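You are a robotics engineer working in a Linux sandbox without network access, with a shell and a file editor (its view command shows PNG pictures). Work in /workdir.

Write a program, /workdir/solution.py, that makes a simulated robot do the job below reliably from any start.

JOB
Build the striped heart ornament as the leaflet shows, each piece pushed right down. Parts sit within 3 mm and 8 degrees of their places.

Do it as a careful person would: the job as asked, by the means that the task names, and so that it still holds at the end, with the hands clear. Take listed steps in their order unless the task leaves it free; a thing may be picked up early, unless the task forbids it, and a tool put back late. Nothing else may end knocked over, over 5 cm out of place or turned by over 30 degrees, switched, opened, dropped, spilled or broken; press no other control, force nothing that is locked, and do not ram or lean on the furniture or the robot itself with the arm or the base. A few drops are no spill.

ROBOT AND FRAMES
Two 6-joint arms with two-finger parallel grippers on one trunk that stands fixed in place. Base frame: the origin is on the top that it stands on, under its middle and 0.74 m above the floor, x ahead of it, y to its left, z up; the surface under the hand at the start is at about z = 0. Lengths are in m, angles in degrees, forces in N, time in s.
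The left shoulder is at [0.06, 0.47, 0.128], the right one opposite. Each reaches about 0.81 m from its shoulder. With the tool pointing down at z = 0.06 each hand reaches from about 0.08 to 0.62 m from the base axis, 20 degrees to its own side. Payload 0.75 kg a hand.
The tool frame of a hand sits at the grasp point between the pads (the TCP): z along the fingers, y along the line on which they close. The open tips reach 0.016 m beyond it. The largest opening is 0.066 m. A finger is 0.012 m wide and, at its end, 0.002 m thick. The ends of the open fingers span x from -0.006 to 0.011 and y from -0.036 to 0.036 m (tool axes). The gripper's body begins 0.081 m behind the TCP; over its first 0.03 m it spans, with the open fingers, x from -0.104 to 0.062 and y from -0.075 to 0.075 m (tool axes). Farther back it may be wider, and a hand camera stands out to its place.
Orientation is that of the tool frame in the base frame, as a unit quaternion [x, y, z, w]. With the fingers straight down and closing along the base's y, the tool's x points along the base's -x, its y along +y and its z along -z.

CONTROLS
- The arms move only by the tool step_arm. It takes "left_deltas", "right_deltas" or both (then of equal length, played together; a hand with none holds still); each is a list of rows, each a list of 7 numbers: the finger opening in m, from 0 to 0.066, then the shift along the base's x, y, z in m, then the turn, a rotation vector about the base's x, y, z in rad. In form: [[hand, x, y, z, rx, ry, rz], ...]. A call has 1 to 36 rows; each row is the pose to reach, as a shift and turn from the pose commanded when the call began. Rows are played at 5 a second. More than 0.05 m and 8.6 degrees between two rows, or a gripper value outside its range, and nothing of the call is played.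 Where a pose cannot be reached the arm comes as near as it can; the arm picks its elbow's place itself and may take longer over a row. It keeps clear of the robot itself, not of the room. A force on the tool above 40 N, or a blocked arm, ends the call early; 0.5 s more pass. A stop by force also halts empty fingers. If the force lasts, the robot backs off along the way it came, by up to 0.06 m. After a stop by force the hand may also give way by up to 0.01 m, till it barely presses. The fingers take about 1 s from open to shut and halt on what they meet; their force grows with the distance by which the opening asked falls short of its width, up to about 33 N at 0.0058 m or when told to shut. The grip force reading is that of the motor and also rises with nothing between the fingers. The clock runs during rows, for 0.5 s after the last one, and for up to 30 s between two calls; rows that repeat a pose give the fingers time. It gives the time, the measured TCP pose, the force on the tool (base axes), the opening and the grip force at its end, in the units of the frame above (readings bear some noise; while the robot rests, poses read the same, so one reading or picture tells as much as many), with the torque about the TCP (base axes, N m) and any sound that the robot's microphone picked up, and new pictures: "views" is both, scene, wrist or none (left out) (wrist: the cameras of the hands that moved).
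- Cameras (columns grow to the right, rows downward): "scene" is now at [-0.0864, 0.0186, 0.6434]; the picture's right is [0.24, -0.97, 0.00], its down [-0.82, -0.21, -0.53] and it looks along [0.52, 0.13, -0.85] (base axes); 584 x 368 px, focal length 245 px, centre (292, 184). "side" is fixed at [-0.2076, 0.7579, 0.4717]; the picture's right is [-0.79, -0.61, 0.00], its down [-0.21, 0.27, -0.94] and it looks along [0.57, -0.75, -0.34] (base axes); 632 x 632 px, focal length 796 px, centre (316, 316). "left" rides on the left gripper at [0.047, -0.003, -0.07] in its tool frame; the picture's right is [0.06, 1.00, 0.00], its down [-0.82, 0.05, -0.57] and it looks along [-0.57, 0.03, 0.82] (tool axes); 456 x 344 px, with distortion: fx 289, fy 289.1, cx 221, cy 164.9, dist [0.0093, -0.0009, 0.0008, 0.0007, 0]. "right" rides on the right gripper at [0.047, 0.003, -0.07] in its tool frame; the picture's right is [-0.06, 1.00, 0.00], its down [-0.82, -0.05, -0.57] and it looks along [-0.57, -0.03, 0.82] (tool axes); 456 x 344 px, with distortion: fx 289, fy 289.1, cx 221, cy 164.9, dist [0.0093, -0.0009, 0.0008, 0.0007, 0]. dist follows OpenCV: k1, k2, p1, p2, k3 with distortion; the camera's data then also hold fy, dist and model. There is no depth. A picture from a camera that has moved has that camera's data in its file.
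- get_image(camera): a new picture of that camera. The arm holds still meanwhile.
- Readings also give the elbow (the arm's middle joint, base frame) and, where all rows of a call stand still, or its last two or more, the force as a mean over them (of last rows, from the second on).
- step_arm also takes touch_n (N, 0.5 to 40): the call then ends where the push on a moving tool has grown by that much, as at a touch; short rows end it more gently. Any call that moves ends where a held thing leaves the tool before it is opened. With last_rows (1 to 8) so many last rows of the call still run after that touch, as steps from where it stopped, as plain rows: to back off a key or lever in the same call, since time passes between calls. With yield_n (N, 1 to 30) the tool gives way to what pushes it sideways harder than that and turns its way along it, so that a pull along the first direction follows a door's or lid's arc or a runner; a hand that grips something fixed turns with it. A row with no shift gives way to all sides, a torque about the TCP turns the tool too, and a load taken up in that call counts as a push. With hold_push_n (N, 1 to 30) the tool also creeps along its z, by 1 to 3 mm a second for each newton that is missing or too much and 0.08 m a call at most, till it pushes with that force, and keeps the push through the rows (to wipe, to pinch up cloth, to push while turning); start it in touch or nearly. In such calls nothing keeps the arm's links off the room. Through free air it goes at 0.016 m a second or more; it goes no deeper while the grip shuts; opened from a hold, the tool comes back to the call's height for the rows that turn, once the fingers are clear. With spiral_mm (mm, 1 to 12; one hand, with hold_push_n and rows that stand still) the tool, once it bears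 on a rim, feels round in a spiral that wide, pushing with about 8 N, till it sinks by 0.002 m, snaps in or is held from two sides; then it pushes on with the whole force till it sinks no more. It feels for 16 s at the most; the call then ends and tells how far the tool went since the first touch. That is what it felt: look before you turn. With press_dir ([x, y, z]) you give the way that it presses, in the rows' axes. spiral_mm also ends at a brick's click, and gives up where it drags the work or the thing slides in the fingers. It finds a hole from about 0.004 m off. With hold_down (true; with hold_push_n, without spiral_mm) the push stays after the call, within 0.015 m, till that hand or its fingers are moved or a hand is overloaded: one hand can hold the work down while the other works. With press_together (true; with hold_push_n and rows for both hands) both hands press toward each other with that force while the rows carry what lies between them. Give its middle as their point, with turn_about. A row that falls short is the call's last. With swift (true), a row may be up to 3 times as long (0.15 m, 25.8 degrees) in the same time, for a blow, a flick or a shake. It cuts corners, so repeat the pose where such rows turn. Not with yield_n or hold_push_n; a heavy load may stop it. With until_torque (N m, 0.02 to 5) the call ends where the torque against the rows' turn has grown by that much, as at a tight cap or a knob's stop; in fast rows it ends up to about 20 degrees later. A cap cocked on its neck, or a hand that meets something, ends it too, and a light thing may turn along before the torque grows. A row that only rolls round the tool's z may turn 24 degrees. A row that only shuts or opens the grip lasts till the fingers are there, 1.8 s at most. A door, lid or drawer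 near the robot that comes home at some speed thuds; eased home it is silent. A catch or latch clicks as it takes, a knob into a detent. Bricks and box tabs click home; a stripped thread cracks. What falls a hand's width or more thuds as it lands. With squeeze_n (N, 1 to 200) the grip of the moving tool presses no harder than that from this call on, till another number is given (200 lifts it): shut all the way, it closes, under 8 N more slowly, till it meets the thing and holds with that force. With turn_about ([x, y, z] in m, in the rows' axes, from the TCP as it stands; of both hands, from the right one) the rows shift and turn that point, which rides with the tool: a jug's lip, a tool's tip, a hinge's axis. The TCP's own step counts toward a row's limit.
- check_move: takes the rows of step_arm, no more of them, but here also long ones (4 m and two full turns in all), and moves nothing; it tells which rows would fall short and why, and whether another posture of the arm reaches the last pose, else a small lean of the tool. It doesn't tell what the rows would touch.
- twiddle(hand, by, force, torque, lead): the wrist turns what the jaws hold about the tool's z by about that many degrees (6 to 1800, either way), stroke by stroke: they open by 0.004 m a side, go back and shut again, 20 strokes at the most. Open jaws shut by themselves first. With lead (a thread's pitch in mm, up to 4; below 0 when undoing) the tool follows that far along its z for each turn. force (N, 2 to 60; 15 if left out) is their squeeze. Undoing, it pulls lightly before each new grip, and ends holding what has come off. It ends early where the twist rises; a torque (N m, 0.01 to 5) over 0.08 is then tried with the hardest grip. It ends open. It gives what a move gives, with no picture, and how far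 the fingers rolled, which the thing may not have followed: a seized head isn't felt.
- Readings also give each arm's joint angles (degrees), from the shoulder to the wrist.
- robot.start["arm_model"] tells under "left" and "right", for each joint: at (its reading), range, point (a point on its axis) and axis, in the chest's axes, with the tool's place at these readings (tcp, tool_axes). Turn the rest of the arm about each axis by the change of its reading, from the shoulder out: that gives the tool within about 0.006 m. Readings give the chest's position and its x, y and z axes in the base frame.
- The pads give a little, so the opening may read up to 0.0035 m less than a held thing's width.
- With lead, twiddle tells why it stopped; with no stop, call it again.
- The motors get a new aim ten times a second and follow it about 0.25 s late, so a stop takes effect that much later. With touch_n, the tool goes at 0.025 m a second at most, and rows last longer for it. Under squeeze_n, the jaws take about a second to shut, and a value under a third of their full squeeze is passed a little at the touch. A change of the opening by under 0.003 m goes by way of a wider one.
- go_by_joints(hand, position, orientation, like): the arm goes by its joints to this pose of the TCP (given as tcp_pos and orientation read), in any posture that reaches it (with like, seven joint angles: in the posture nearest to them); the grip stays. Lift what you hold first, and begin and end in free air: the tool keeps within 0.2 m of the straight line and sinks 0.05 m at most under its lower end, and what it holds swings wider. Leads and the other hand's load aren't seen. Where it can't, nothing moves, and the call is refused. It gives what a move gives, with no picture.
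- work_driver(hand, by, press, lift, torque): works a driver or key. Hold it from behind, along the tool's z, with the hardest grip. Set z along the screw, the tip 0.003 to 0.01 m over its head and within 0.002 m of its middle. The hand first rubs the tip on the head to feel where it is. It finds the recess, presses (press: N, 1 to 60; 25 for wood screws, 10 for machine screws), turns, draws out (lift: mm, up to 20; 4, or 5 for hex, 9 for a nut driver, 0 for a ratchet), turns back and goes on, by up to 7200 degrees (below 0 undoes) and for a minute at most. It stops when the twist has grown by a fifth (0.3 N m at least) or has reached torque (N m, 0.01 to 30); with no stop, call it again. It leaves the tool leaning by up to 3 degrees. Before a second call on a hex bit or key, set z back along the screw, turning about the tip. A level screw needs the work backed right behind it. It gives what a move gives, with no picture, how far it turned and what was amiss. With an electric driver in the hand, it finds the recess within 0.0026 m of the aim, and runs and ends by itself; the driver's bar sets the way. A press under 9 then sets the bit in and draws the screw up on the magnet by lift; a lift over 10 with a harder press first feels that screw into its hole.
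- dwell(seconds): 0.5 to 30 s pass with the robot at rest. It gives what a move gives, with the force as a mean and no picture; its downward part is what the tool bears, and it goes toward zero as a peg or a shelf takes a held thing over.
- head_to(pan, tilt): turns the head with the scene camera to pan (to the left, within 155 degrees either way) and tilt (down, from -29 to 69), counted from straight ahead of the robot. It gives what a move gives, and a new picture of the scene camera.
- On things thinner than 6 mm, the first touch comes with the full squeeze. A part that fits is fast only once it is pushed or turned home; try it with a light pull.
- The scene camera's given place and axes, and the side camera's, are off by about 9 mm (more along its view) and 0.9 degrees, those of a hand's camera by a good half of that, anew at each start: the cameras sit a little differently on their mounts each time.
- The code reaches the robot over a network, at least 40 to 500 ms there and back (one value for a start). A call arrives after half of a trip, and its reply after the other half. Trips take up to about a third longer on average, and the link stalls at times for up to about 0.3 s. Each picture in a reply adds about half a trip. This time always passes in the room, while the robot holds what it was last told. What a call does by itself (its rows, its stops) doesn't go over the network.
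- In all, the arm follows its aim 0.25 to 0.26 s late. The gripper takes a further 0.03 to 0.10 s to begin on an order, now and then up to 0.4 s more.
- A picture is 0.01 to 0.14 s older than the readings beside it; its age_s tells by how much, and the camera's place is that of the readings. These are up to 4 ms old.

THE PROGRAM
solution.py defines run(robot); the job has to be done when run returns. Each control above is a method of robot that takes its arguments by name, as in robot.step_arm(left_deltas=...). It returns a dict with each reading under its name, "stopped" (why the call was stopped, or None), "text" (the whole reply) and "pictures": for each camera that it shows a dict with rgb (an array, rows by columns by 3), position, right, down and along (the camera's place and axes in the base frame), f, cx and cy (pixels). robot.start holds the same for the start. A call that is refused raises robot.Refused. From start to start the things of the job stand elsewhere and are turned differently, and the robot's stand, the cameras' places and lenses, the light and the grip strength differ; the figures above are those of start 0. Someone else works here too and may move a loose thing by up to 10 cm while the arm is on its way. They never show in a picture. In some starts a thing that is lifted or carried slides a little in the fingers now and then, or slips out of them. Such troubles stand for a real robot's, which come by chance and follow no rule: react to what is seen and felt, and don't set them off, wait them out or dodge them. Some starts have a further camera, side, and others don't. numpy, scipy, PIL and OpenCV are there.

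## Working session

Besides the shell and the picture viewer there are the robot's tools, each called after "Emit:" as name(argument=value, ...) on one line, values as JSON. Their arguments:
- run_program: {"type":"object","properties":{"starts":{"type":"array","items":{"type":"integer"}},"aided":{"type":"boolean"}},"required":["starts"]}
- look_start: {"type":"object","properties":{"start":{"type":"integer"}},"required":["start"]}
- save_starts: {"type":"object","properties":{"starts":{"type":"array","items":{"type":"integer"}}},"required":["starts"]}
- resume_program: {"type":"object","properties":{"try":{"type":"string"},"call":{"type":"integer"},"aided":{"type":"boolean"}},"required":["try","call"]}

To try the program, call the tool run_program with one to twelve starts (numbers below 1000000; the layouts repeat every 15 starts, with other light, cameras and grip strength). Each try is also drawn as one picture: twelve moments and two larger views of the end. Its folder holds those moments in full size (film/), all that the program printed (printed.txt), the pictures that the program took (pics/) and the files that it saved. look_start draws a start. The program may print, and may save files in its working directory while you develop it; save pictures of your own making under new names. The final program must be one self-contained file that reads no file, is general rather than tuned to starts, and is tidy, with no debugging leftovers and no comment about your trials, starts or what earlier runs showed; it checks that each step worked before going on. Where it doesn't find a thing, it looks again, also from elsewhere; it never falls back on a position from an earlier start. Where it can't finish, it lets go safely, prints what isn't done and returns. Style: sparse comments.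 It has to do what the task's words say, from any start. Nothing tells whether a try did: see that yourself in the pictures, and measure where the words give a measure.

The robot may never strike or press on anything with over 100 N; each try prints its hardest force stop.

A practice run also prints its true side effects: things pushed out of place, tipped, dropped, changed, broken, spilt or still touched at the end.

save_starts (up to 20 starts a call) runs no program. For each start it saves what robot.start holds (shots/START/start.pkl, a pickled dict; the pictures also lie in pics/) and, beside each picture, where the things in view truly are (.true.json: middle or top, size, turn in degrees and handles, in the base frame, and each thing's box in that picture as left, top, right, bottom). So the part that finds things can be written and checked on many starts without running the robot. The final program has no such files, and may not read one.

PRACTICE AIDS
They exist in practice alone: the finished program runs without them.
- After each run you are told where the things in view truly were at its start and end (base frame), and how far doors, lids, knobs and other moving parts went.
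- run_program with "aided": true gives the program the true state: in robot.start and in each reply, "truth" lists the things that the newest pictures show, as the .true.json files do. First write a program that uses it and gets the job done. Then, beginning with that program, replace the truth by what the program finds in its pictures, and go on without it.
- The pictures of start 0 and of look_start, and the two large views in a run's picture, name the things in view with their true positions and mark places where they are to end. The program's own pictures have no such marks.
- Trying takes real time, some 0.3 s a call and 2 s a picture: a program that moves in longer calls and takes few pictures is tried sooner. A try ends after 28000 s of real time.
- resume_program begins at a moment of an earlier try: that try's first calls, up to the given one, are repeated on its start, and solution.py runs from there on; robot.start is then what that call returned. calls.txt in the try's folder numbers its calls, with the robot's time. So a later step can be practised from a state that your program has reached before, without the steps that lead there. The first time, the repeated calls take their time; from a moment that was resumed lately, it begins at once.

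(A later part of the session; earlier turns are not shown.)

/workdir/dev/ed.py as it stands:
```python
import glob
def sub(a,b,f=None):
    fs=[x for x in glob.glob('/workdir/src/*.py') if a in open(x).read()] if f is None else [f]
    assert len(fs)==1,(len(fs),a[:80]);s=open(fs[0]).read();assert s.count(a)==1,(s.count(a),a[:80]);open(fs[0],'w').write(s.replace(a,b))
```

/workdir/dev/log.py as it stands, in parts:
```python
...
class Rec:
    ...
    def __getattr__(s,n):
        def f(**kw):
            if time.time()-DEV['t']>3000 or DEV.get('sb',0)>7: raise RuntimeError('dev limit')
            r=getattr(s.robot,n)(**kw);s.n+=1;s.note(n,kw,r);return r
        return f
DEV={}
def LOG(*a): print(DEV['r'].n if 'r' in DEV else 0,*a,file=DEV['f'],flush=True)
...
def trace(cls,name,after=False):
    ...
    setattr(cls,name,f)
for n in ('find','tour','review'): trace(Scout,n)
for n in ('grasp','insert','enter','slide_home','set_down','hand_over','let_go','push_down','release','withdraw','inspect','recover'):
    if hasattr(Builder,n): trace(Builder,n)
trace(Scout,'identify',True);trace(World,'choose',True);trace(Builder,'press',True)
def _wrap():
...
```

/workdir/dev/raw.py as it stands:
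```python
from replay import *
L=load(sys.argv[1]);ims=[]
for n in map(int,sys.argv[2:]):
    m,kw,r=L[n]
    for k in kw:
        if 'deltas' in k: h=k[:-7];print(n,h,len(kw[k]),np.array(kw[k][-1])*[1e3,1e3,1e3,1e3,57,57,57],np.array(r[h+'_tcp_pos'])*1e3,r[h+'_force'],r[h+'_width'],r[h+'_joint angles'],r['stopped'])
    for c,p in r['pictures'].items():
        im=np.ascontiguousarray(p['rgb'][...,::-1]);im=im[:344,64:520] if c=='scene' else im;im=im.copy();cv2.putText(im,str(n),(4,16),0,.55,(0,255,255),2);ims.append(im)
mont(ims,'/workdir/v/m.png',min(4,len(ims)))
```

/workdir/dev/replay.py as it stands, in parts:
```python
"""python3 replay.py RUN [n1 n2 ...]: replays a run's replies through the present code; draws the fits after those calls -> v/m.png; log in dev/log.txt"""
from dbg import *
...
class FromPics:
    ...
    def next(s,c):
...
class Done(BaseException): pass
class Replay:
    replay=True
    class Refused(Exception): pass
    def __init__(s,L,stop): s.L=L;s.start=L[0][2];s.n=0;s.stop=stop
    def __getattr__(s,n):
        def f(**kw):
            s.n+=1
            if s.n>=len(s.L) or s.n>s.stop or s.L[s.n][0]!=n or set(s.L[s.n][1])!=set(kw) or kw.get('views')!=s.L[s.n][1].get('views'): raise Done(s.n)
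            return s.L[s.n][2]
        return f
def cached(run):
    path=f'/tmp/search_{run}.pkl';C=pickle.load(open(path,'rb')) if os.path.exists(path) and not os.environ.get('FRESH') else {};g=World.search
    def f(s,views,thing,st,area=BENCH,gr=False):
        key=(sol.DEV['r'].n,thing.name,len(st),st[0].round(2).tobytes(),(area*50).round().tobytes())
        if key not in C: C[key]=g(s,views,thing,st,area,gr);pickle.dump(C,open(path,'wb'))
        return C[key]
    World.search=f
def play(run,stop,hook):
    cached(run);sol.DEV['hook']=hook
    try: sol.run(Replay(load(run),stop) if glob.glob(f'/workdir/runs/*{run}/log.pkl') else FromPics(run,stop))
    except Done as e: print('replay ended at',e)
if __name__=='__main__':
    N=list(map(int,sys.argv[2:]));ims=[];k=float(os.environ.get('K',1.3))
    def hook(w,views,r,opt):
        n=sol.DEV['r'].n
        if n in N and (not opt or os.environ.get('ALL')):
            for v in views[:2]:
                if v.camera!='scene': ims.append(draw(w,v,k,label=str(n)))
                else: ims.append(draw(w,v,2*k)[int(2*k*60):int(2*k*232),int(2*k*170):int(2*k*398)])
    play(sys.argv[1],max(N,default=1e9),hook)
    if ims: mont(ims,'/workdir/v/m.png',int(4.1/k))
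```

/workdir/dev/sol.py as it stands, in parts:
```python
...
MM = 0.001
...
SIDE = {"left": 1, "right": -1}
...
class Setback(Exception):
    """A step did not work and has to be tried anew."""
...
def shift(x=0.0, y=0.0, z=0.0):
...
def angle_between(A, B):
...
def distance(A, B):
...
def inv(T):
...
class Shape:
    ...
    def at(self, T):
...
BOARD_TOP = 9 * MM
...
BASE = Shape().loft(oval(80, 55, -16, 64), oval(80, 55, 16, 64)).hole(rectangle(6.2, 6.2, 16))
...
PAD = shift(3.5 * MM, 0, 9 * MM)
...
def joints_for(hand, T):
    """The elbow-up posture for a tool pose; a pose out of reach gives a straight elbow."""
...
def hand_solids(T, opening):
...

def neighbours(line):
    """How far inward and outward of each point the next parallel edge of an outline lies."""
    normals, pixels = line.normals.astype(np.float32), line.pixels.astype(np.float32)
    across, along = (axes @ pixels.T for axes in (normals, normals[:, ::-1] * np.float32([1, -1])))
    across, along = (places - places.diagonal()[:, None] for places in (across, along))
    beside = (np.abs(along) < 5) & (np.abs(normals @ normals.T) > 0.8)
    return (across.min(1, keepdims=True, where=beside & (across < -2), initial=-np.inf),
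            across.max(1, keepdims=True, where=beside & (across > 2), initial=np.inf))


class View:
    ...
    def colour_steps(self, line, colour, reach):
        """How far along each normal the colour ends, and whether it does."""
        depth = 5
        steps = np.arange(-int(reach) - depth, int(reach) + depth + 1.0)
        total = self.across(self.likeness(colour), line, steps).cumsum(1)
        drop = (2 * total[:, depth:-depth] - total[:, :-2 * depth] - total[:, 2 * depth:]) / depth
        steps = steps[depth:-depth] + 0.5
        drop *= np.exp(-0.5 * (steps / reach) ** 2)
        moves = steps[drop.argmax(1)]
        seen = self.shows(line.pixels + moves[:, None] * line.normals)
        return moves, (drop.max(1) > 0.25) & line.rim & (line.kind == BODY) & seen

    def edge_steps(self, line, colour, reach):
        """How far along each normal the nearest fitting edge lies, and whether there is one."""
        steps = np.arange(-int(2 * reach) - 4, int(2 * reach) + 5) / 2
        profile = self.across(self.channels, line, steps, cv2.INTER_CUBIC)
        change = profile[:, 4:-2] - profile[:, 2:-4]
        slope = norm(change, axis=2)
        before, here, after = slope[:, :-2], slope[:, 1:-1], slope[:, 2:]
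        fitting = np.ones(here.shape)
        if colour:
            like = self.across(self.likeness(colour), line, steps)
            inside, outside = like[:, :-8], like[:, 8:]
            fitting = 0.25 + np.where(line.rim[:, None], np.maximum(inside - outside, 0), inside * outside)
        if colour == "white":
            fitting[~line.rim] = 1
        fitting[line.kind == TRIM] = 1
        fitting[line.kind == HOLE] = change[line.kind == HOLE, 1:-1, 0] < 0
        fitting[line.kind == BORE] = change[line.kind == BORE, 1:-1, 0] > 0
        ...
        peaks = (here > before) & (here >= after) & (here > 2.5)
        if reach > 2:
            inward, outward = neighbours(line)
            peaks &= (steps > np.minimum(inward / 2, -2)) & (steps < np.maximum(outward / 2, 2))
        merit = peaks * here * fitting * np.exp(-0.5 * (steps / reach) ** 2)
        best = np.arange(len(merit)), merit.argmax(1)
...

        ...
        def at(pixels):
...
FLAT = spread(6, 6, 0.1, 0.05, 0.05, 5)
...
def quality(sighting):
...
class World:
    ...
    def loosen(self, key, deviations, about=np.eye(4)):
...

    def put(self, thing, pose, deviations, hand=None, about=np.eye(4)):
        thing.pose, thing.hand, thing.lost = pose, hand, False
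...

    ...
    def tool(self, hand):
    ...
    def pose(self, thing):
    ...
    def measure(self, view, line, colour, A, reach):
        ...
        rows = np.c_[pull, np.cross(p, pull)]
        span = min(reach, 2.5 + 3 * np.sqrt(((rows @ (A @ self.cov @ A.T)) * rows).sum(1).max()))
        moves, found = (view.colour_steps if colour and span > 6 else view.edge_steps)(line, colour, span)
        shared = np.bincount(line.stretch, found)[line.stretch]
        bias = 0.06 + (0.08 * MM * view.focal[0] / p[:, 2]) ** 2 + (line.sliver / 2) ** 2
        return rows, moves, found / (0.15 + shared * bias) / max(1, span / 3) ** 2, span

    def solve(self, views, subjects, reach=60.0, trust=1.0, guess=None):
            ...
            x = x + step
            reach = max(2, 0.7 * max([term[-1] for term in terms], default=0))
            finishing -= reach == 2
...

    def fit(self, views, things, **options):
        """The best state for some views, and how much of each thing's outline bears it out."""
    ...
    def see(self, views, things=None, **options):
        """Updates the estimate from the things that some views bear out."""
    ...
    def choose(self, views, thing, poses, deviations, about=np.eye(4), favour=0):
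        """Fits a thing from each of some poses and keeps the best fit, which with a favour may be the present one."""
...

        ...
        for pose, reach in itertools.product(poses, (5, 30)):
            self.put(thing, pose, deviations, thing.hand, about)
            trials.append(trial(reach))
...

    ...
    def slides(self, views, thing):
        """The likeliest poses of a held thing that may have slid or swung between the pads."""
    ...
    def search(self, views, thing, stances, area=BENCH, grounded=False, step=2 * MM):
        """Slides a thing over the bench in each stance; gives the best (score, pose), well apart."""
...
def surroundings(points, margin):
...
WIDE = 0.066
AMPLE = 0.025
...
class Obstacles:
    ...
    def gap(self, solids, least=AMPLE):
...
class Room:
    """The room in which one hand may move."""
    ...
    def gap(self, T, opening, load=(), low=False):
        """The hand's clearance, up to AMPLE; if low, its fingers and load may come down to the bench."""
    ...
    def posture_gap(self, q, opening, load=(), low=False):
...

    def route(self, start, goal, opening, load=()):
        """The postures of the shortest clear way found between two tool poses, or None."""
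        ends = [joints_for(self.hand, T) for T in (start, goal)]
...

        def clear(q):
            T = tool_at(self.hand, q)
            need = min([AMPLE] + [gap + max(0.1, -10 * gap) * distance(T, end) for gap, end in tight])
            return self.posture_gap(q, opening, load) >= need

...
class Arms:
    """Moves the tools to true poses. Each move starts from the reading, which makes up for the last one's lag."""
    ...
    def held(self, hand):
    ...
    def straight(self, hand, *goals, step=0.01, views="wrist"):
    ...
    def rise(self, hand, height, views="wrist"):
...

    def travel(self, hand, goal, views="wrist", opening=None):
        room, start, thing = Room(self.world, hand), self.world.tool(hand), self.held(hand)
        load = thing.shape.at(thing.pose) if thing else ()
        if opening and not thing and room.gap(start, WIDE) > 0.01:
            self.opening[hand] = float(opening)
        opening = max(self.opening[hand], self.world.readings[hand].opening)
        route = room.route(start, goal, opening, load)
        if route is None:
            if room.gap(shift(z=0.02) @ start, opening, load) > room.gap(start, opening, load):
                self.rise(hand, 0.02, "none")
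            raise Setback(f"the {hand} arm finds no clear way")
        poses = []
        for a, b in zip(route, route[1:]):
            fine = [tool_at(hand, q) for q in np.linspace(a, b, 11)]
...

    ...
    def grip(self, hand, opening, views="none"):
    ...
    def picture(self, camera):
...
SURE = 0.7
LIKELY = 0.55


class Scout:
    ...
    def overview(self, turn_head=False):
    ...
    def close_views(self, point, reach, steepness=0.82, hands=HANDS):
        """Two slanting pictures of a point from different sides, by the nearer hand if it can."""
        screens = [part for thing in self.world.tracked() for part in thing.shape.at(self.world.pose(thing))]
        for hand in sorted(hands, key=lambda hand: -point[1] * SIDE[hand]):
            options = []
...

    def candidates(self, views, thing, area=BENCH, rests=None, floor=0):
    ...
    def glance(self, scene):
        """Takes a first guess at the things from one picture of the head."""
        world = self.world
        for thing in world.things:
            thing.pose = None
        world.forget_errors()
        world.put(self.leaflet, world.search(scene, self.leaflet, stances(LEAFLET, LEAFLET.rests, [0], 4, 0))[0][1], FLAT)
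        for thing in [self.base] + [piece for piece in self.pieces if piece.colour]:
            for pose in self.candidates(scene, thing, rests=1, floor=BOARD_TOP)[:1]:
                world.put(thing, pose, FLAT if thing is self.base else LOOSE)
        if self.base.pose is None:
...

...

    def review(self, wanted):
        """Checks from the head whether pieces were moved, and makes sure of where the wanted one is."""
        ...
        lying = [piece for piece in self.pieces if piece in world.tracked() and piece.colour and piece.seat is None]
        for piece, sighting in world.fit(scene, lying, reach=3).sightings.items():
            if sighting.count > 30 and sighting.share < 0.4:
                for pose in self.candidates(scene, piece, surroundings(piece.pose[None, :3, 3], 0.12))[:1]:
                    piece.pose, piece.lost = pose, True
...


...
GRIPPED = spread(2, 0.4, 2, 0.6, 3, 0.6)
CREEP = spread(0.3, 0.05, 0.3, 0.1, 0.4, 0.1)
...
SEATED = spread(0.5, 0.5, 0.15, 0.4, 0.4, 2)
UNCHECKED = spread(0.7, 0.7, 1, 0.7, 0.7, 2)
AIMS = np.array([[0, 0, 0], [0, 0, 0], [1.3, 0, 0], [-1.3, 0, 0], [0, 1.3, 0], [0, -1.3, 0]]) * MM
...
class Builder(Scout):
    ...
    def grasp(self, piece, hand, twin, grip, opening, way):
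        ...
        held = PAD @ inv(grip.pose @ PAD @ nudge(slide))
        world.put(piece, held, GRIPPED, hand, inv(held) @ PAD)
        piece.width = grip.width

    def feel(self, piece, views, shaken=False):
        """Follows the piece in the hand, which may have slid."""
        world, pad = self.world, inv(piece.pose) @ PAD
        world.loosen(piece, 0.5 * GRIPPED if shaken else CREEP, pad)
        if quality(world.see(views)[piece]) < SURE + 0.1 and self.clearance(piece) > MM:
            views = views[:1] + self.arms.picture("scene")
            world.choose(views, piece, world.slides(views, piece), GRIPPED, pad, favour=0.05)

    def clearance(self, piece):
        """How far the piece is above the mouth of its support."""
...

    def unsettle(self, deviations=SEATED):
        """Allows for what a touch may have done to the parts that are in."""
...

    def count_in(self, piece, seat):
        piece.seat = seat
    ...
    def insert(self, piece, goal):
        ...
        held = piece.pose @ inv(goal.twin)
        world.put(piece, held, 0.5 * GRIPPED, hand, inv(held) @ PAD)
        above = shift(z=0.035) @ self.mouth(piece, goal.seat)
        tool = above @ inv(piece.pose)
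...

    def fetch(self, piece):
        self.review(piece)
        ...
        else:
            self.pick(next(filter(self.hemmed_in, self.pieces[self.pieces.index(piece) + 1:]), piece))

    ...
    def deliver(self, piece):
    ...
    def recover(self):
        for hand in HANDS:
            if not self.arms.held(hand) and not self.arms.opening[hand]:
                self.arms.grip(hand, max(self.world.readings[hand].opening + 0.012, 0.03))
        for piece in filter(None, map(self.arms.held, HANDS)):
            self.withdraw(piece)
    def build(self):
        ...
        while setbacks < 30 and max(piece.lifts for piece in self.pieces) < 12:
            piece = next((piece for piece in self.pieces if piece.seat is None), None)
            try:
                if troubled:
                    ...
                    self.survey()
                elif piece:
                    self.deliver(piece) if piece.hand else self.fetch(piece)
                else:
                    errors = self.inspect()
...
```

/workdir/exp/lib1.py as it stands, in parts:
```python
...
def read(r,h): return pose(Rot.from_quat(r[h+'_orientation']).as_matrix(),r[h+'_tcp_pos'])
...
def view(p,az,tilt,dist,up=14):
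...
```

View /workdir/v/m.png

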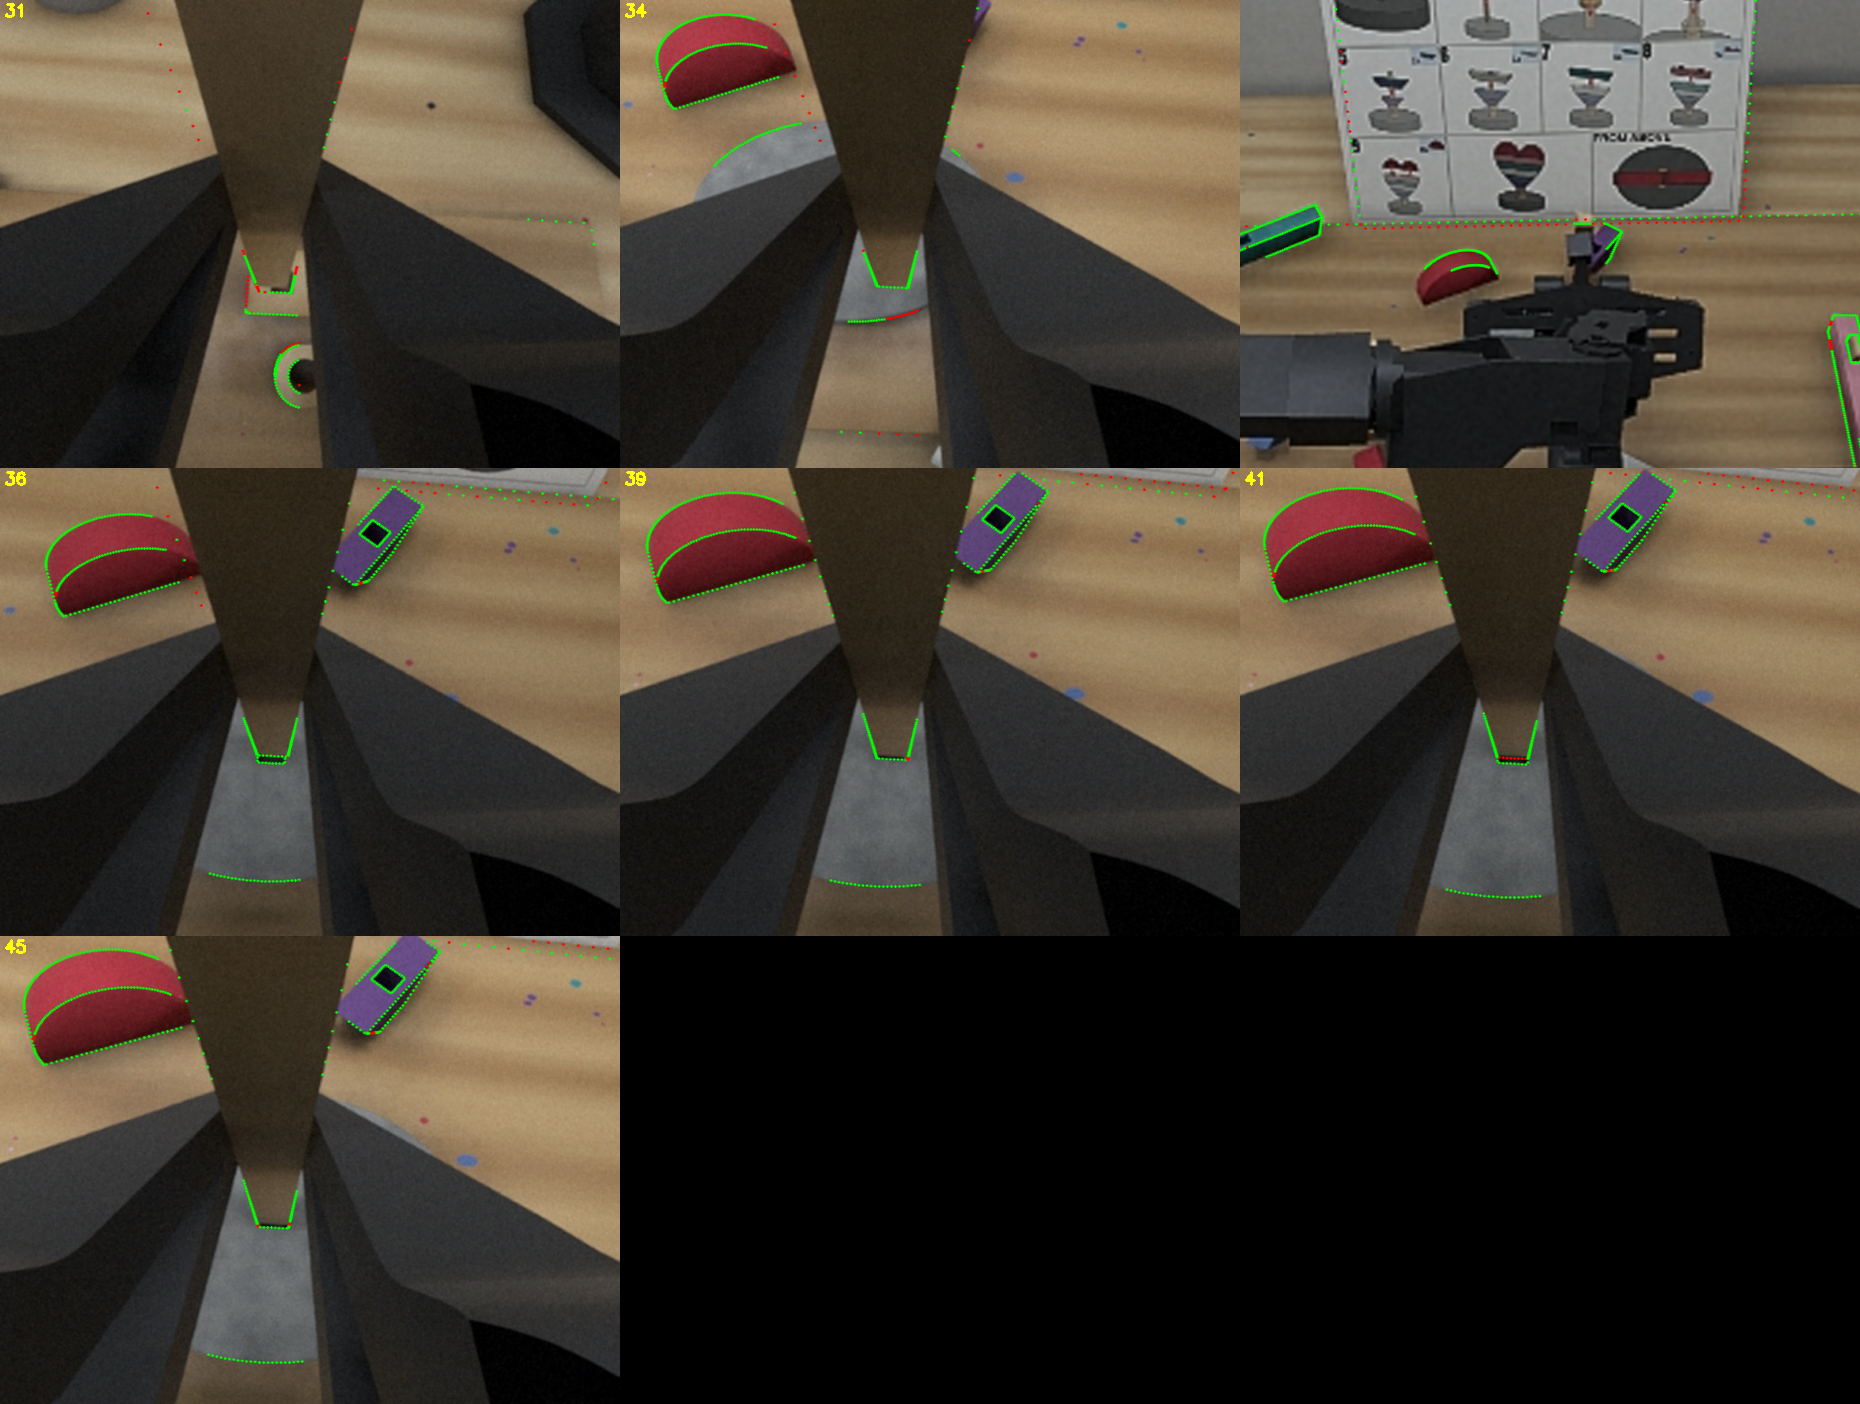

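```bash
cd /workdir/dev; cat > /tmp/d1.py <<'EOF'
import sys;sys.path.insert(0,'/workdir/dev')
from replay import *
def trav(s,hand,goal,*a,**k):
    if sol.DEV['r'].n>=60:
        w=s.world;room=Room(w,hand);T=w.tool(hand);print(sol.DEV['r'].n,'q',joints_for(hand,T),w.readings[hand].q,room.zeros,'goal',joints_for(hand,goal))
        print('gap',room.gap(T,.032),room.posture_gap(joints_for(hand,T),.032),T[:3,3]*1e3,T[:3,2],sol.DEV['b'].dowel.pose[:3,3]*1e3)
        for z in (.01,.02,.04,.08): print(z,room.gap(shift(z=z)@T,.032),room.gap(T@shift(z=-z),.032))
        print([round(room.things.gap([p])*1e3,1) for p in hand_solids(T,.032)])
        if sol.DEV['r'].n>=61: raise Done()
    return g(s,hand,goal,*a,**k)
g=Arms.travel;Arms.travel=trav
play('016_start53',70,lambda *a:None)
EOF
python3 /tmp/d1.py; python3 raw.py 016_start53 58 59 60 61
```

```text
60 q [-80.3  22.9  91.5  56.9  67.8  76.3] [-79.3  22.2  92.5  57.6  66.1  82.4] [ 0.1  0.3  0.1 -0.4  0.4 -5.9] goal [-82.6  16.2  77.2  52.1  81.5  91.4]
gap 0.009551970474548059 0.009551970474548059 [291.9  30.9 134.2] [ 0.8 -0.  -0.6] [299.8  30.4  99.3]
0.01 0.009560083783017672 0.00950374535613146
0.02 0.009568197091487426 0.00945552023771484
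0.04 0.009584423708426666 0.01498729310931652
0.08 0.023721262824164042 0.025
[np.float64(9.6), np.float64(10.3), 25.0, 25.0, 25.0, 25.0]
61 q [-80.3  21.6  89.5  55.8  69.7  79.2] [-79.3  20.9  90.5  56.4  68.   85.4] [ 0.1  0.3  0.1 -0.4  0.4 -5.9] goal [  8.1 -27.2 108.    0.   99.1 -21.9]
gap 0.00981040930515385 0.00981040930515385 [292.2  30.4 153.7] [ 0.8 -0.  -0.6] [299.8  30.4  99.3]
0.01 0.009802295996684066 0.009835287996556495
0.02 0.009794182688214598 0.009860166687959098
0.04 0.009880104284241716 0.01474462622138745
0.08 0.025 0.025
[np.float64(10.0), np.float64(9.8), 25.0, 25.0, 25.0, 25.0]
replay ended at 
58 left 2 [0.  0.  0.  5.3 0.  0.  0. ] [301.6  30.5 103.6] [-1.5, 1.3, 8.1] 0.011 [79.3, 25.1, 0.0, 95.4, -61.8, 62.6, -75.0] None
59 left 3 [32.  0.  0.  0.  0.  0.  0.] [300.3  31.7  99. ] [-0.2, 0.4, 3.0] 0.032 [79.3, 25.4, 0.0, 95.4, -61.1, 62.5, -74.8] None
60 left 8 [32.  0.  0. 52.  0.  0.  0.] [299.3  32.9 135. ] [-0.2, -0.3, -5.4] 0.032 [79.3, 22.3, 0.0, 92.4, -57.7, 66.1, -82.4] None
61 left 4 [32.  0.  0. 20.  0.  0.  0.] [299.7  32.6 154.6] [0.5, 0.3, -5.5] 0.032 [79.3, 21.0, 0.0, 90.5, -56.5, 68.0, -85.4] None
```

```bash
cd /workdir; grep -h " see " runs/016_start{40,45,48,53}/log.txt runs/015_start{12,20}/log.txt | grep -o " ba[0-9]*:[0-9/]*" | tr '\n' ' '; echo; for s in 40 45 48; do echo "-- $s"; grep "SETB\|enter.*->\|slide_home.*->\|choose\|== set_d\|== hand_o\|== push\|END" runs/016_start$s/log.txt | awk '$1>23' | cut -c1-140; done
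```

```text
 ba73:63/55  ba39:38/25  ba42:69/63  ba77:55/50  ba57:65/51 
-- 40
34    choose do -> 187:86/61 do[-53.8 147.6 195.9] lean[ 0.8 -5.1] yaw-0.2 T[-54 148 195] t5 y0
51    enter do -> False do[ -0.1  -1.  120. ] lean[ 0. -1.] yaw0.2 T[  0  -1 119] t1 y-90
65    enter do -> True do[ -0.5   0.7 112.9] lean[-0.2  0.4] yaw0.1 T[  0   1 112] t1 y-90
70    slide_home do -> True do[  0.3   0.8 100.1] lean[-0.5 -0.3] yaw0.4 T[ 0  1 99] t1 y-90
100    enter sp -> True sp[  0.3  -1.4 189.2] lean[ 0.9 -0.1] yaw-0.9 T[  0  -1 188] t1 y-25
111    slide_home sp -> True sp[ 1.2  0.2 59.1] lean[-0.3 -0.2] yaw0.1 T[ 1  0 58] t0 y-24
125 == set_down pu 0.042 t=1047
164    enter pu -> True pu[  1.6   0.1 183.5] lean[-0.1  0.2] yaw-0.3 T[  1   1 183] t1 y0
174    slide_home pu -> True pu[ 1.   1.6 86.8] lean[ 0.2 -0.6] yaw-0.5 T[ 1  2 87] t0 y0
202    enter bl -> True bl[  2.6   2.6 183.9] lean[1.  0.3] yaw0.4 T[  2   3 183] t1 y0
210    slide_home bl -> True bl[ -0.   -1.3 109.9] lean[-0.2  0.2] yaw0.0 T[  0  -1 110] t1 y0
224 == hand_over wh t=1511
248    enter wh -> True wh[  1.2  -2.5 184.9] lean[ 0.9 -0.5] yaw0.3 T[  1  -1 185] t1 y0
255    slide_home wh -> True wh[  0.4   1.8 132.8] lean[-0.  -0.1] yaw-0.0 T[  0   3 132] t0 y0
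281    enter te -> True te[  1.3   2.8 183.7] lean[1.  0.3] yaw-0.1 T[  1   3 183] t1 y0
287    slide_home te -> True te[  0.   -2.2 155.9] lean[-0.2  0.1] yaw0.2 T[  0  -2 155] t1 y0
315    enter pi -> True pi[  1.9  -1.5 184.8] lean[-0.1 -0.4] yaw0.2 T[  1  -1 182] t0 y0
319    slide_home pi -> True pi[  1.7   0.1 180.9] lean[ 0.  -0.5] yaw0.0 T[  1   1 178] t1 y0
353    enter r1 -> True r1[  1.1  41.6 214.6] lean[0.1 0.4] yaw-0.3 T[  1  41 214] t2 y-1
357    slide_home r1 -> True r1[  0.5  41.  211.5] lean[0.1 1. ] yaw-0.2 T[  0  40 211] t1 y0
385    enter r2 -> True r2[  1.7 -44.4 214.4] lean[ 0.7 -0.2] yaw-0.3 T[  1 -44 214] t2 y0
390    slide_home r2 -> True r2[  2.6 -43.6 209. ] lean[ 0.6 -0.5] yaw-0.3 T[  2 -43 209] t1 y0
407 == push_down r1 t=2213
431 END t=2332 cpu=216 
-- 45
45    enter do -> True do[  1.3  -0.6 113.2] lean[ 0.9 -0.2] yaw0.0 T[  1  -1 112] t1 y-90
50    slide_home do -> True do[  0.8  -1.  100.2] lean[ 0.4 -0.3] yaw0.2 T[ 0 -1 99] t1 y-90
64 == set_down sp 0.052 t=596
85    choose sp -> 225:76/69 sp[ -56.4 -135.6  134.5] lean[ 0.4 -0.1] yaw60.1 T[ -57 -135  134] t0 y82
98    enter sp -> True sp[ -0.   -0.7 190.2] lean[ 0.9 -0.9] yaw0.1 T[ -1   0 189] t1 y23
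108    slide_home sp -> True sp[ 0.7  0.4 61.3] lean[ 0.2 -0.2] yaw-0.2 T[ 0  1 58] t0 y23
117    choose pu -> 110:4/3 pu[ 125.5 -153.3   21.3] lean[ 0.8 -1.3] yaw-3.9 T[  44 -119   21] t0 y-21
117 SETBACK the purple slat is not where it was
122    choose pu -> 292:96/95 pu[  44.1 -118.8   19. ] lean[ 0.1 -0.1] yaw-21.0 T[  44 -119   21] t0 y-21
130 == set_down pu 0.042 t=1049
140    choose pu -> 150:86/78 pu[  61.5 -137.3   20. ] lean[ 0.1 -0.3] yaw-0.6 T[  62 -137   21] t1 y0
165    enter pu -> True pu[  1.4  -0.2 183.6] lean[0.3 0.3] yaw0.0 T[  1   0 183] t1 y0
174    slide_home pu -> True pu[ 0.5  1.5 86.9] lean[ 0.1 -0.7] yaw-0.4 T[ 0  2 87] t1 y0
189    choose bl -> 161:93/91 bl[139.2 310.4 127.8] lean[ 0.3 -0.2] yaw-57.4 T[139 310 128] t0 y-57
202    enter bl -> True bl[  1.1   3.8 183.1] lean[0.6 1.2] yaw0.9 T[  1   4 183] t2 y1
210    slide_home bl -> True bl[ -0.1  -1.6 110.4] lean[0.1 0.3] yaw0.2 T[ -1  -2 109] t0 y0
224 == set_down wh 0.042 t=1464
258    enter wh -> True wh[ -0.7  -3.9 184.9] lean[-0.3 -0.8] yaw0.1 T[ -1  -3 185] t1 y0
266    slide_home wh -> True wh[ -0.1   2.2 132.1] lean[-0.1 -0.3] yaw-0.2 T[  0   3 132] t1 y0
293    enter te -> True te[  0.5   2.1 183.8] lean[0.6 0.7] yaw-0.2 T[  0   3 184] t1 y0
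300    slide_home te -> True te[  0.4  -0.5 155. ] lean[-0.1  0.1] yaw0.3 T[  0   0 155] t0 y0
329    enter pi -> True pi[ -0.7   0.4 185. ] lean[0.7 0.3] yaw0.2 T[ -1   2 184] t1 y0
334    slide_home pi -> True pi[  0.1   0.3 179.6] lean[0.3 0.1] yaw0.1 T[ -1   2 178] t0 y0
354    choose r1 -> 221:95/87 r1[  2.5 -42.5 249.7] lean[-0.6  0.8] yaw0.6 T[  1 -41 249] t1 y0
356    choose r1 -> 223:91/82 r1[  1.9 -41.  235.6] lean[ 0.  -0.2] yaw0.2 T[  1 -40 236] t0 y0
359    choose r1 -> 220:95/91 r1[  0.2 -42.3 229. ] lean[ 0.6 -1.6] yaw0.3 T[ -1 -41 229] t0 y0
361    choose r1 -> 224:96/93 r1[  0.7 -41.8 227.3] lean[ 0.3 -0.1] yaw0.3 T[  0 -41 228] t0 y0
366    enter r1 -> True r1[ -0.1 -41.9 212.7] lean[ 0.5 -0.5] yaw0.1 T[  0 -41 213] t1 y0
371    slide_home r1 -> True r1[ -0.7 -42.1 208.4] lean[ 0.4 -0.1] yaw0.1 T[ -1 -42 209] t1 y0
386    choose r2 -> 191:94/83 r2[  4.  220.4 137.1] lean[ 2.6 -1.4] yaw65.1 T[  3 221 137] t0 y65
399    enter r2 -> True r2[  0.4  44.8 213.1] lean[0.5 0.5] yaw0.1 T[  0  45 212] t1 y0
403    slide_home r2 -> True r2[  1.2  43.8 210.1] lean[0.5 1.3] yaw0.1 T[  0  44 209] t0 y0
416 END t=2199 cpu=176 
-- 48
33    choose do -> 135:99/96 do[-53.  144.1 197. ] lean[-1.7  0.5] yaw89.9 T[-54 144 197] t2 y0
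46    enter do -> True do[  0.1  -0.2 112.8] lean[ 0.2 -0.4] yaw-0.3 T[  0   0 112] t0 y-90
51    slide_home do -> True do[  0.9  -0.2 100.1] lean[0.5 0.2] yaw0.2 T[ 1  0 99] t1 y-89
53 SETBACK the left arm finds no clear way
76    enter sp -> True sp[ -1.4  -1.5 188. ] lean[0.4 0.5] yaw-0.1 T[ -1  -1 186] t1 y-46
87    slide_home sp -> True sp[ 0.6  0.9 59.6] lean[-0.1 -0.1] yaw0.3 T[ 1  1 58] t0 y-46
114    enter pu -> True pu[  1.   -0.1 183. ] lean[ 0.3 -0.4] yaw0.6 T[  1   0 182] t1 y1
123    slide_home pu -> True pu[-0.1  1.4 87.2] lean[ 0.1 -0.4] yaw-0.3 T[ 0  1 87] t1 y0
154    enter bl -> True bl[ -0.4   2.7 184. ] lean[0.3 1.4] yaw0.3 T[  0   3 183] t2 y0
162    slide_home bl -> True bl[  0.5  -1.5 110.4] lean[-0.1  0.1] yaw0.3 T[  0  -1 110] t1 y0
190    enter wh -> True wh[  0.3  -2.7 184.6] lean[ 0.8 -0.5] yaw0.4 T[  0  -2 184] t2 y0
197    slide_home wh -> True wh[ -0.2   1.6 132.6] lean[-0.   0.4] yaw0.1 T[  0   3 132] t1 y0
224    enter te -> True te[  0.2   2.2 183.1] lean[0.1 0.5] yaw0.1 T[  0   3 183] t0 y0
230    slide_home te -> True te[  0.2  -1.  155.7] lean[ 0.2 -0.2] yaw0.2 T[  0  -1 155] t1 y0
245 == set_down pi 0.042 t=1497
269    choose pi -> 312:93/90 pi[ -16.6 -138.1  130.2] lean[ 0.  -0.4] yaw-59.9 T[ -17 -137  128] t1 y-60
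282    enter pi -> True pi[  0.9   0.1 184.7] lean[ 0.5 -0. ] yaw0.4 T[  0   1 182] t0 y0
287    slide_home pi -> True pi[  0.3   0.4 181.2] lean[ 0.5 -0.2] yaw0.5 T[  0   1 178] t1 y1
315    enter r1 -> True r1[  1.3  42.5 214.6] lean[0.5 0.4] yaw0.9 T[  1  43 213] t1 y1
319    slide_home r1 -> True r1[  1.7  42.  210.6] lean[0.4 0.8] yaw0.8 T[  1  42 209] t1 y1
337 == set_down r2 0.042 t=1834
372    enter r2 -> True r2[  1.4 -44.5 213.2] lean[ 0.4 -0.4] yaw-0.0 T[  1 -44 213] t0 y0
376    slide_home r2 -> True r2[  1.4 -44.  209.8] lean[ 0.5 -0.9] yaw-0.2 T[  1 -43 209] t0 y0
392 END t=2069 cpu=139 
```

```bash
cd /workdir/dev; cat > e.py <<'EOF'
from ed import sub
# per-point span
sub('''        steps = np.arange(-int(reach) - depth, int(reach) + depth + 1.0)
''','''        steps = np.arange(-int(reach.max()) - depth, int(reach.max()) + depth + 1.0)
''')
sub('''        drop *= np.exp(-0.5 * (steps / reach) ** 2)
''','''        drop *= nearness(steps, reach + 1)
''')
sub('''        steps = np.arange(-int(2 * reach) - 4, int(2 * reach) + 5) / 2
''','''        steps = np.arange(-int(2 * np.max(reach)) - 4, int(2 * np.max(reach)) + 5) / 2
''')
sub('''        if reach > 2:
''','''        if np.max(reach) > 2:
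''')
sub('''fitting * np.exp(-0.5 * (steps / reach) ** 2)''','''fitting * nearness(steps, reach)''')
sub('''def neighbours(line):''','''def nearness(steps, reach):
    return np.exp(-0.5 * (steps / reach) ** 2) * (np.abs(steps) <= reach)


def neighbours(line):''')
sub('''        span = min(reach, 2.5 + 3 * np.sqrt(((rows @ (A @ self.cov @ A.T)) * rows).sum(1).max()))
        moves, found = (view.colour_steps if colour and span > 6 else view.edge_steps)(line, colour, span)
''','''        doubt = np.sqrt(((rows @ (A @ self.cov @ A.T)) * rows).sum(1))
        span = np.minimum(reach, 2.5 + 3 * np.maximum(doubt, np.median(doubt)))
        moves, found = (view.colour_steps if colour and span.max() > 6 else view.edge_steps)(line, colour, span[:, None])
''')
sub('''/ max(1, span / 3) ** 2, span''','''/ np.maximum(1, span / 3) ** 2, span''')
sub('''max([term[-1] for term in terms], default=0)''','''max([term[-1].max() for term in terms], default=0)''')
# routes
sub('''    def route(self, start, goal, opening, load=()):
        """The postures of the shortest clear way found between two tool poses, or None."""''','''    def route(self, start, goal, opening, load=(), widening=0.1):
        """The postures of the shortest way found between two tool poses that widens from its ends, or None."""''')
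sub('''gap + max(0.1, -10 * gap) * distance(T, end)''','''gap + max(widening, -10 * gap) * distance(T, end)''')
sub('''    def travel(self, hand, goal, views="wrist", opening=None):
        room, start, thing = Room(self.world, hand), self.world.tool(hand), self.held(hand)
        load = thing.shape.at(thing.pose) if thing else ()
        if opening and not thing and room.gap(start, WIDE) > 0.01:
            self.opening[hand] = float(opening)
        opening = max(self.opening[hand], self.world.readings[hand].opening)
        route = room.route(start, goal, opening, load)
        if route is None:
            if room.gap(shift(z=0.02) @ start, opening, load) > room.gap(start, opening, load):
                self.rise(hand, 0.02, "none")
            raise Setback(f"the {hand} arm finds no clear way")
        poses = []
''','''    def bulk(self, hand):
        thing = self.held(hand)
        return max(self.opening[hand], self.world.readings[hand].opening), thing.shape.at(thing.pose) if thing else ()

    def back_out(self, hand):
        """Leaves a tight place straight up or, if the hand is empty and that is freer, straight back."""
        room, start = Room(self.world, hand), self.world.tool(hand)
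        directions = [np.array([0, 0, 1])] + [-start[:3, 2]] * (not self.held(hand))
        ways = [[shift(*length * way) @ start for length in np.linspace(0.01, 0.07, 7)] for way in directions]
        freest = max(ways, key=lambda way: sum(room.gap(T, *self.bulk(hand)) for T in way))
        self.straight(hand, freest[-1], views="none")

    def find_route(self, hand, goal, opening):
        room = Room(self.world, hand)
        for _ in range(4):
            start = self.world.tool(hand)
            if opening and not self.held(hand) and room.gap(start, WIDE) > 0.01:
                self.opening[hand] = float(opening)
            gap = room.posture_gap(joints_for(hand, start), *self.bulk(hand))
            for widening in (0.1, 0.03)[:(gap > MM) + (gap >= AMPLE)]:
                route = room.route(start, goal, *self.bulk(hand), widening)
                if route:
                    return route
            if gap >= AMPLE:
                break
            self.back_out(hand)
        raise Setback(f"the {hand} arm finds no clear way")

    def travel(self, hand, goal, views="wrist", opening=None):
        route, poses = self.find_route(hand, goal, opening), []
''')
# dowel's length is not measured in the hand
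sub('''        world.put(piece, held, GRIPPED, hand, inv(held) @ PAD)
        piece.width = grip.width
''','''        self.hold(piece, hand, held, GRIPPED)
        piece.width = grip.width

    def give(self, piece, deviations):
        """How a held piece may move, and about what. The camera looks along the dowel and cannot judge that way."""
        pad = inv(piece.pose) @ PAD
        return (deviations * [1, 1, 0.1, 1, 1, 1], shift(*pad[:3, 3])) if piece is self.dowel else (deviations, pad)

    def hold(self, piece, hand, pose, deviations):
        piece.pose = pose
        self.world.put(piece, pose, *self.give(piece, deviations), hand)
''')
sub('''    def put(self, thing, pose, deviations, hand=None, about=np.eye(4)):''','''    def put(self, thing, pose, deviations, about=np.eye(4), hand=None):''')
sub('''self.put(thing, pose, deviations, thing.hand, about)''','''self.put(thing, pose, deviations, about, thing.hand)''')
sub('''        world, pad = self.world, inv(piece.pose) @ PAD
        world.loosen(piece, 0.5 * GRIPPED if shaken else CREEP, pad)
        if quality(world.see(views)[piece]) < SURE + 0.1 and self.clearance(piece) > MM:
            views = views[:1] + self.arms.picture("scene")
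            world.choose(views, piece, world.slides(views, piece), GRIPPED, pad, favour=0.05)
''','''        world = self.world
        world.loosen(piece, *self.give(piece, 0.5 * GRIPPED if shaken else CREEP))
        sightings = world.see(views)
        self.check_base(sightings)
        if quality(sightings[piece]) < SURE + 0.1 and self.clearance(piece) > MM:
            views = views[:1] + self.arms.picture("scene")
            world.choose(views, piece, world.slides(views, piece), *self.give(piece, GRIPPED), favour=0.05)
''')
sub('''        world.put(piece, held, 0.5 * GRIPPED, hand, inv(held) @ PAD)
''','''        self.hold(piece, hand, held, 0.5 * GRIPPED)
''')
# base moved
s=open('../src/i_job.py').read();i=s.index('    def unsettle(');j=s.index('    def count_in(');un=s[i:j]
a=s.index('LEAN = ');b=s.index('UNCHECKED = ');consts=s[a:b]
open('../src/i_job.py','w').write(s[:a]+s[b:i]+s[j:])
sub('''LIKELY = 0.55
''','''LIKELY = 0.55
'''+consts)
sub('''    def review(self, wanted):''',un+'''    def check_base(self, sightings):
        if sightings[self.base].count > 80 and sightings[self.base].share < 0.3:
            self.base.lost = True
            raise Setback("the base is not where it was")

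    def find_base(self):
        world, last, scene = self.world, self.base.pose, self.overview()
        stack = [piece for piece in self.pieces if piece.seat is not None]
        for piece in stack:
            piece.lost = True
        for pose in self.candidates(scene, self.base, surroundings(last[None, :3, 3], 0.14), floor=BOARD_TOP)[:1]:
            world.put(self.base, min((pose @ twin for twin in BASE.twins), key=lambda T: angle_between(T, last)), FLAT)
        self.unsettle()
        if self.base.lost:
            raise Setback("the base is not to be seen")
        world.see(scene)
        self.close_views(self.base.pose[:3, 3], 0.36)

    def review(self, wanted):''')
sub('''        for piece, sighting in world.fit(scene, lying, reach=3).sightings.items():
            if sighting.count > 30 and sighting.share < 0.4:
''','''        sightings = world.fit(scene, lying + [self.base], reach=3).sightings
        self.check_base(sightings)
        for piece in lying:
            if sightings[piece].count > 30 and sightings[piece].share < 0.4:
''')
sub('''        for hand in sorted(hands, key=lambda hand: -point[1] * SIDE[hand]):''','''        for hand in sorted(hands, key=lambda hand: bool(self.arms.held(hand)) - point[1] * SIDE[hand]):''')
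# loop
sub('''            if not self.arms.held(hand) and not self.arms.opening[hand]:
                self.arms.grip(hand, max(self.world.readings[hand].opening + 0.012, 0.03))
''','''            if not self.arms.held(hand):
                if not self.arms.opening[hand]:
                    self.arms.grip(hand, max(self.world.readings[hand].opening + 0.012, 0.03))
                if self.world.tool(hand)[2, 3] < 0.1:
                    self.arms.back_out(hand)
''')
sub('''            piece = next((piece for piece in self.pieces if piece.seat is None), None)
            try:''','''            waiting = sorted((piece for piece in self.pieces if piece.seat is None), key=lambda piece: not piece.hand)
            try:''')
sub('''                elif piece:
                    self.deliver(piece) if piece.hand else self.fetch(piece)
''','''                elif self.base.lost:
                    self.find_base()
                elif waiting and waiting[0].hand:
                    self.deliver(waiting[0])
                elif waiting:
                    self.fetch(*waiting)
''')
sub('''    def fetch(self, piece):''','''    def fetch(self, piece, *later):''')
sub('''self.pieces[self.pieces.index(piece) + 1:]), piece))''','''later), piece))''')
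sub('''        if sightings[self.base].count > 80 and sightings[self.base].share < 0.3:''','''        if not self.base.lost and sightings[self.base].count > 80 and sightings[self.base].share < 0.3:''')
EOF
cp sol.py /tmp/sol_016.py; python3 e.py && python3 build.py
python3 - <<'EOF'
s=open('replay.py').read()
a=s.index('class Replay:');b=s.index('def cached')
s=s[:a]+'''class Replay:
    """lenient: keeps in step by the grips"""
    replay=True
    class Refused(Exception): pass
    def __init__(s,L,stop): s.L=L;s.start=L[0][2];s.n=0;s.stop=stop;s.prev=None;s.stall=0
    def key(s,m,kw):
        for k in kw:
            if 'deltas' in k: return k,kw[k][0][0]==0
        return m,
    def go(s,n):
        if n>=len(s.L) or n>s.stop: raise Done(n)
        s.n=n;s.stall=0;return s.L[n][2]
    def stay(s,r):
        s.stall+=1
        if s.stall>25: raise Done('stalled',s.n)
        return r
    def last_pic(s,c):
        n=s.n
        while c not in s.L[n][2]['pictures']:
            if s.L[n][0]!='get_image': return None
            n-=1
        return {'pictures':{c:s.L[n][2]['pictures'][c]},'truth':s.L[n][2].get('truth')}
    def get_image(s,camera):
        n=s.n+1
        while n<len(s.L) and s.L[n][0]=='get_image':
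            if camera in s.L[n][2]['pictures']: return s.go(n)
            n+=1
        return s.stay(s.last_pic(camera) or {'pictures':{}})
    def head_to(s,**kw): return s.go(s.n+1)
    def step_arm(s,**kw):
        key=s.key('step_arm',kw);prev,s.prev=s.prev,key;want=kw['views']!='none'
        steps=[n for n in range(s.n+1,len(s.L)) if s.L[n][0]=='step_arm']
        if not steps: raise Done(s.n)
        for n in steps[:1 if key==prev and not want else 3 if key==prev else 25]:
            if s.key(*s.L[n][:2])==key and (s.L[n][2]['pictures'] or not want): return s.go(n)
        n=s.n
        while s.L[n][0]!='step_arm': n-=1
        if want and not s.L[n][2]['pictures']: raise Done('no picture',s.n)
        return s.stay(s.L[n][2])
'''+s[b:]
open('replay.py','w').write(s)
s=open('log.py').read()
s=s.replace("r=getattr(s.robot,n)(**kw);s.n+=1;","r=getattr(s.robot,n)(**kw);s.n=s.robot.n if 'replay' in type(s.robot).__dict__ else s.n+1;")
s=s.replace("for n in ('find','tour','review')","for n in ('find','find_base','tour','review')").replace("trace(Scout,'identify',True)","trace(Arms,'back_out');trace(Scout,'identify',True)")
open('log.py','w').write(s)
EOF
cat > errs.py <<'EOF'
"""errs.py LOG...: estimate minus truth of the piece in hand, per piece"""
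import re,sys,numpy as np,collections
np.set_printoptions(precision=1,suppress=True,linewidth=200)
for f in sys.argv[1:]:
    E=collections.defaultdict(list);t=open(f).read()
    for m in re.finditer(r' mv (\w+)\[([^\]]*)\].*? T\[([^\]]*)\]',t): E[m[1]].append(np.fromstring(m[2],sep=' ')-np.fromstring(m[3],sep=' '))
    print(f[-22:-8],t.split('\n')[-2][:4],'ch',len(re.findall(' choose ',t)),'sb',t.count('SETBACK'),*[f"{k}{np.mean(v,0)}{np.abs(v).max():.0f}".replace('[ ','[') for k,v in E.items()])
EOF
cat > rp.sh <<'EOF'
# rp.sh RUN...: replays, two at a time, logs in /tmp/rp/RUN/log.txt
printf '%s\n' "$@" | xargs -P2 -I{} sh -c 'mkdir -p /tmp/rp/{}; cd /tmp/rp/{}; python3 /workdir/dev/replay.py {} > out.txt 2>&1'
for r in "$@"; do python3 /workdir/dev/errs.py /workdir/runs/$r/log.txt /tmp/rp/$r/log.txt; tail -1 /tmp/rp/$r/out.txt; done
EOF
time bash rp.sh 016_start53 016_start40 016_start45 016_start48
```

```text
ns/016_start53    r ch 4 sb 32 do[-0.6 -0.2 -5.2]8
rp/016_start53    r ch 3 sb 0 do[-0.9 -0.2  1.2]3
CRASH
ns/016_start40    r ch 4 sb 0 do[0.1 -0.2  0.9]1 sp[0.3 -0.5  1.2]2 pu[0.2 -0.6  0. ]2 bl[0.2 -0.3  0.7]2 wh[0.3 -0.7  0.3]2 te[0.3 -0.4  1.6]8 pi[0.5 -1.   2.8]8 r1[0.4 0.3 0.9]5 r2[1.1 -0.7  0.2]4
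rp/016_start40    r ch 4 sb 0 do[0.3 -0.2 -0.5]1
CRASH
ns/016_start45    r ch 12 sb 1 do[0.7 0.  0.7]2 sp[0.2 -0.8  2. ]6 pu[0.3 -0.2 -0.1]2 bl[0.2 -0.3  0.6]1 wh[0.6 -1.  -0.1]2 te[0.3 -0.8  0.7]10 pi[0.7 -1.5  1.4]2 r1[0.7 -0.9  0.2]5 r2[0.6 -0.1  0.5]1
rp/016_start45     ch 0 sb 0
CRASH
ns/016_start48    r ch 4 sb 1 do[0.2 -0.   0.9]2 sp[0.1 -0.7  1.8]3 pu[0.4 -0.2  0.6]2 bl[0.1 -0.2  1.1]2 wh[0.4 -0.7  0.6]2 te[0.  -0.2  0.3]2 pi[0.5 -0.8  2. ]4 r1[0.4 0.  1.2]2 r2[0.3 -0.8  0.1]2
rp/016_start48    r ch 0 sb 0
CRASH
real	1m31.427s
user	2m17.089s
sys	0m0.854s
```

```bash
cd /tmp/rp; for r in 016_start53 016_start45; do grep -A30 CRASH $r/log.txt | grep -B7 "END" | cut -c1-160; done; grep " mv te\| mv pi" /workdir/runs/016_start40/log.txt | python3 -c "
import sys,re,numpy as np
for l in sys.stdin:
    m=re.search(r'mv (\w+)\[([^\]]*)\].*? T\[([^\]]*)\]',l)
    if m and abs(np.fromstring(m[2],sep=' ')-np.fromstring(m[3],sep=' ')).max()>4: print(l.strip())"
```

```text
    route, poses = self.find_route(hand, goal, opening), []
                   ~~~~~~~~~~~~~~~^^^^^^^^^^^^^^^^^^^^^
  File "/workdir/dev/sol.py", line 1165, in find_route
    for widening in (0.1, 0.03)[:(gap > MM) + (gap >= AMPLE)]:
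                    ~~~~~~~~~~~^^^^^^^^^^^^^^^^^^^^^^^^^^^^^^
TypeError: slice indices must be integers or None or have an __index__ method

60 END t=24 cpu=25 
    route, poses = self.find_route(hand, goal, opening), []
                   ~~~~~~~~~~~~~~~^^^^^^^^^^^^^^^^^^^^^
  File "/workdir/dev/sol.py", line 1165, in find_route
    for widening in (0.1, 0.03)[:(gap > MM) + (gap >= AMPLE)]:
                    ~~~~~~~~~~~^^^^^^^^^^^^^^^^^^^^^^^^^^^^^^
TypeError: slice indices must be integers or None or have an __index__ method

0 END t=0 cpu=1 
268     mv te[136.4 274.1  39.8] lean[ 1.1 -0.8] yaw-3.9 T[136 274  32] t1 y-5 F [ 1. -0. -6.] w 0.0213
269     mv te[140.4 271.3 124.5] lean[-0.4  0.5] yaw-4.2 T[141 270 117] t2 y-5 F [ 2. -1. -5.] w 0.0213
303     mv pi[-34.  -36.  230.9] lean[ 2.6 -0.1] yaw1.3 T[-35 -34 223] t2 y1 F [-3. -3. -0.] w 0.0213
```

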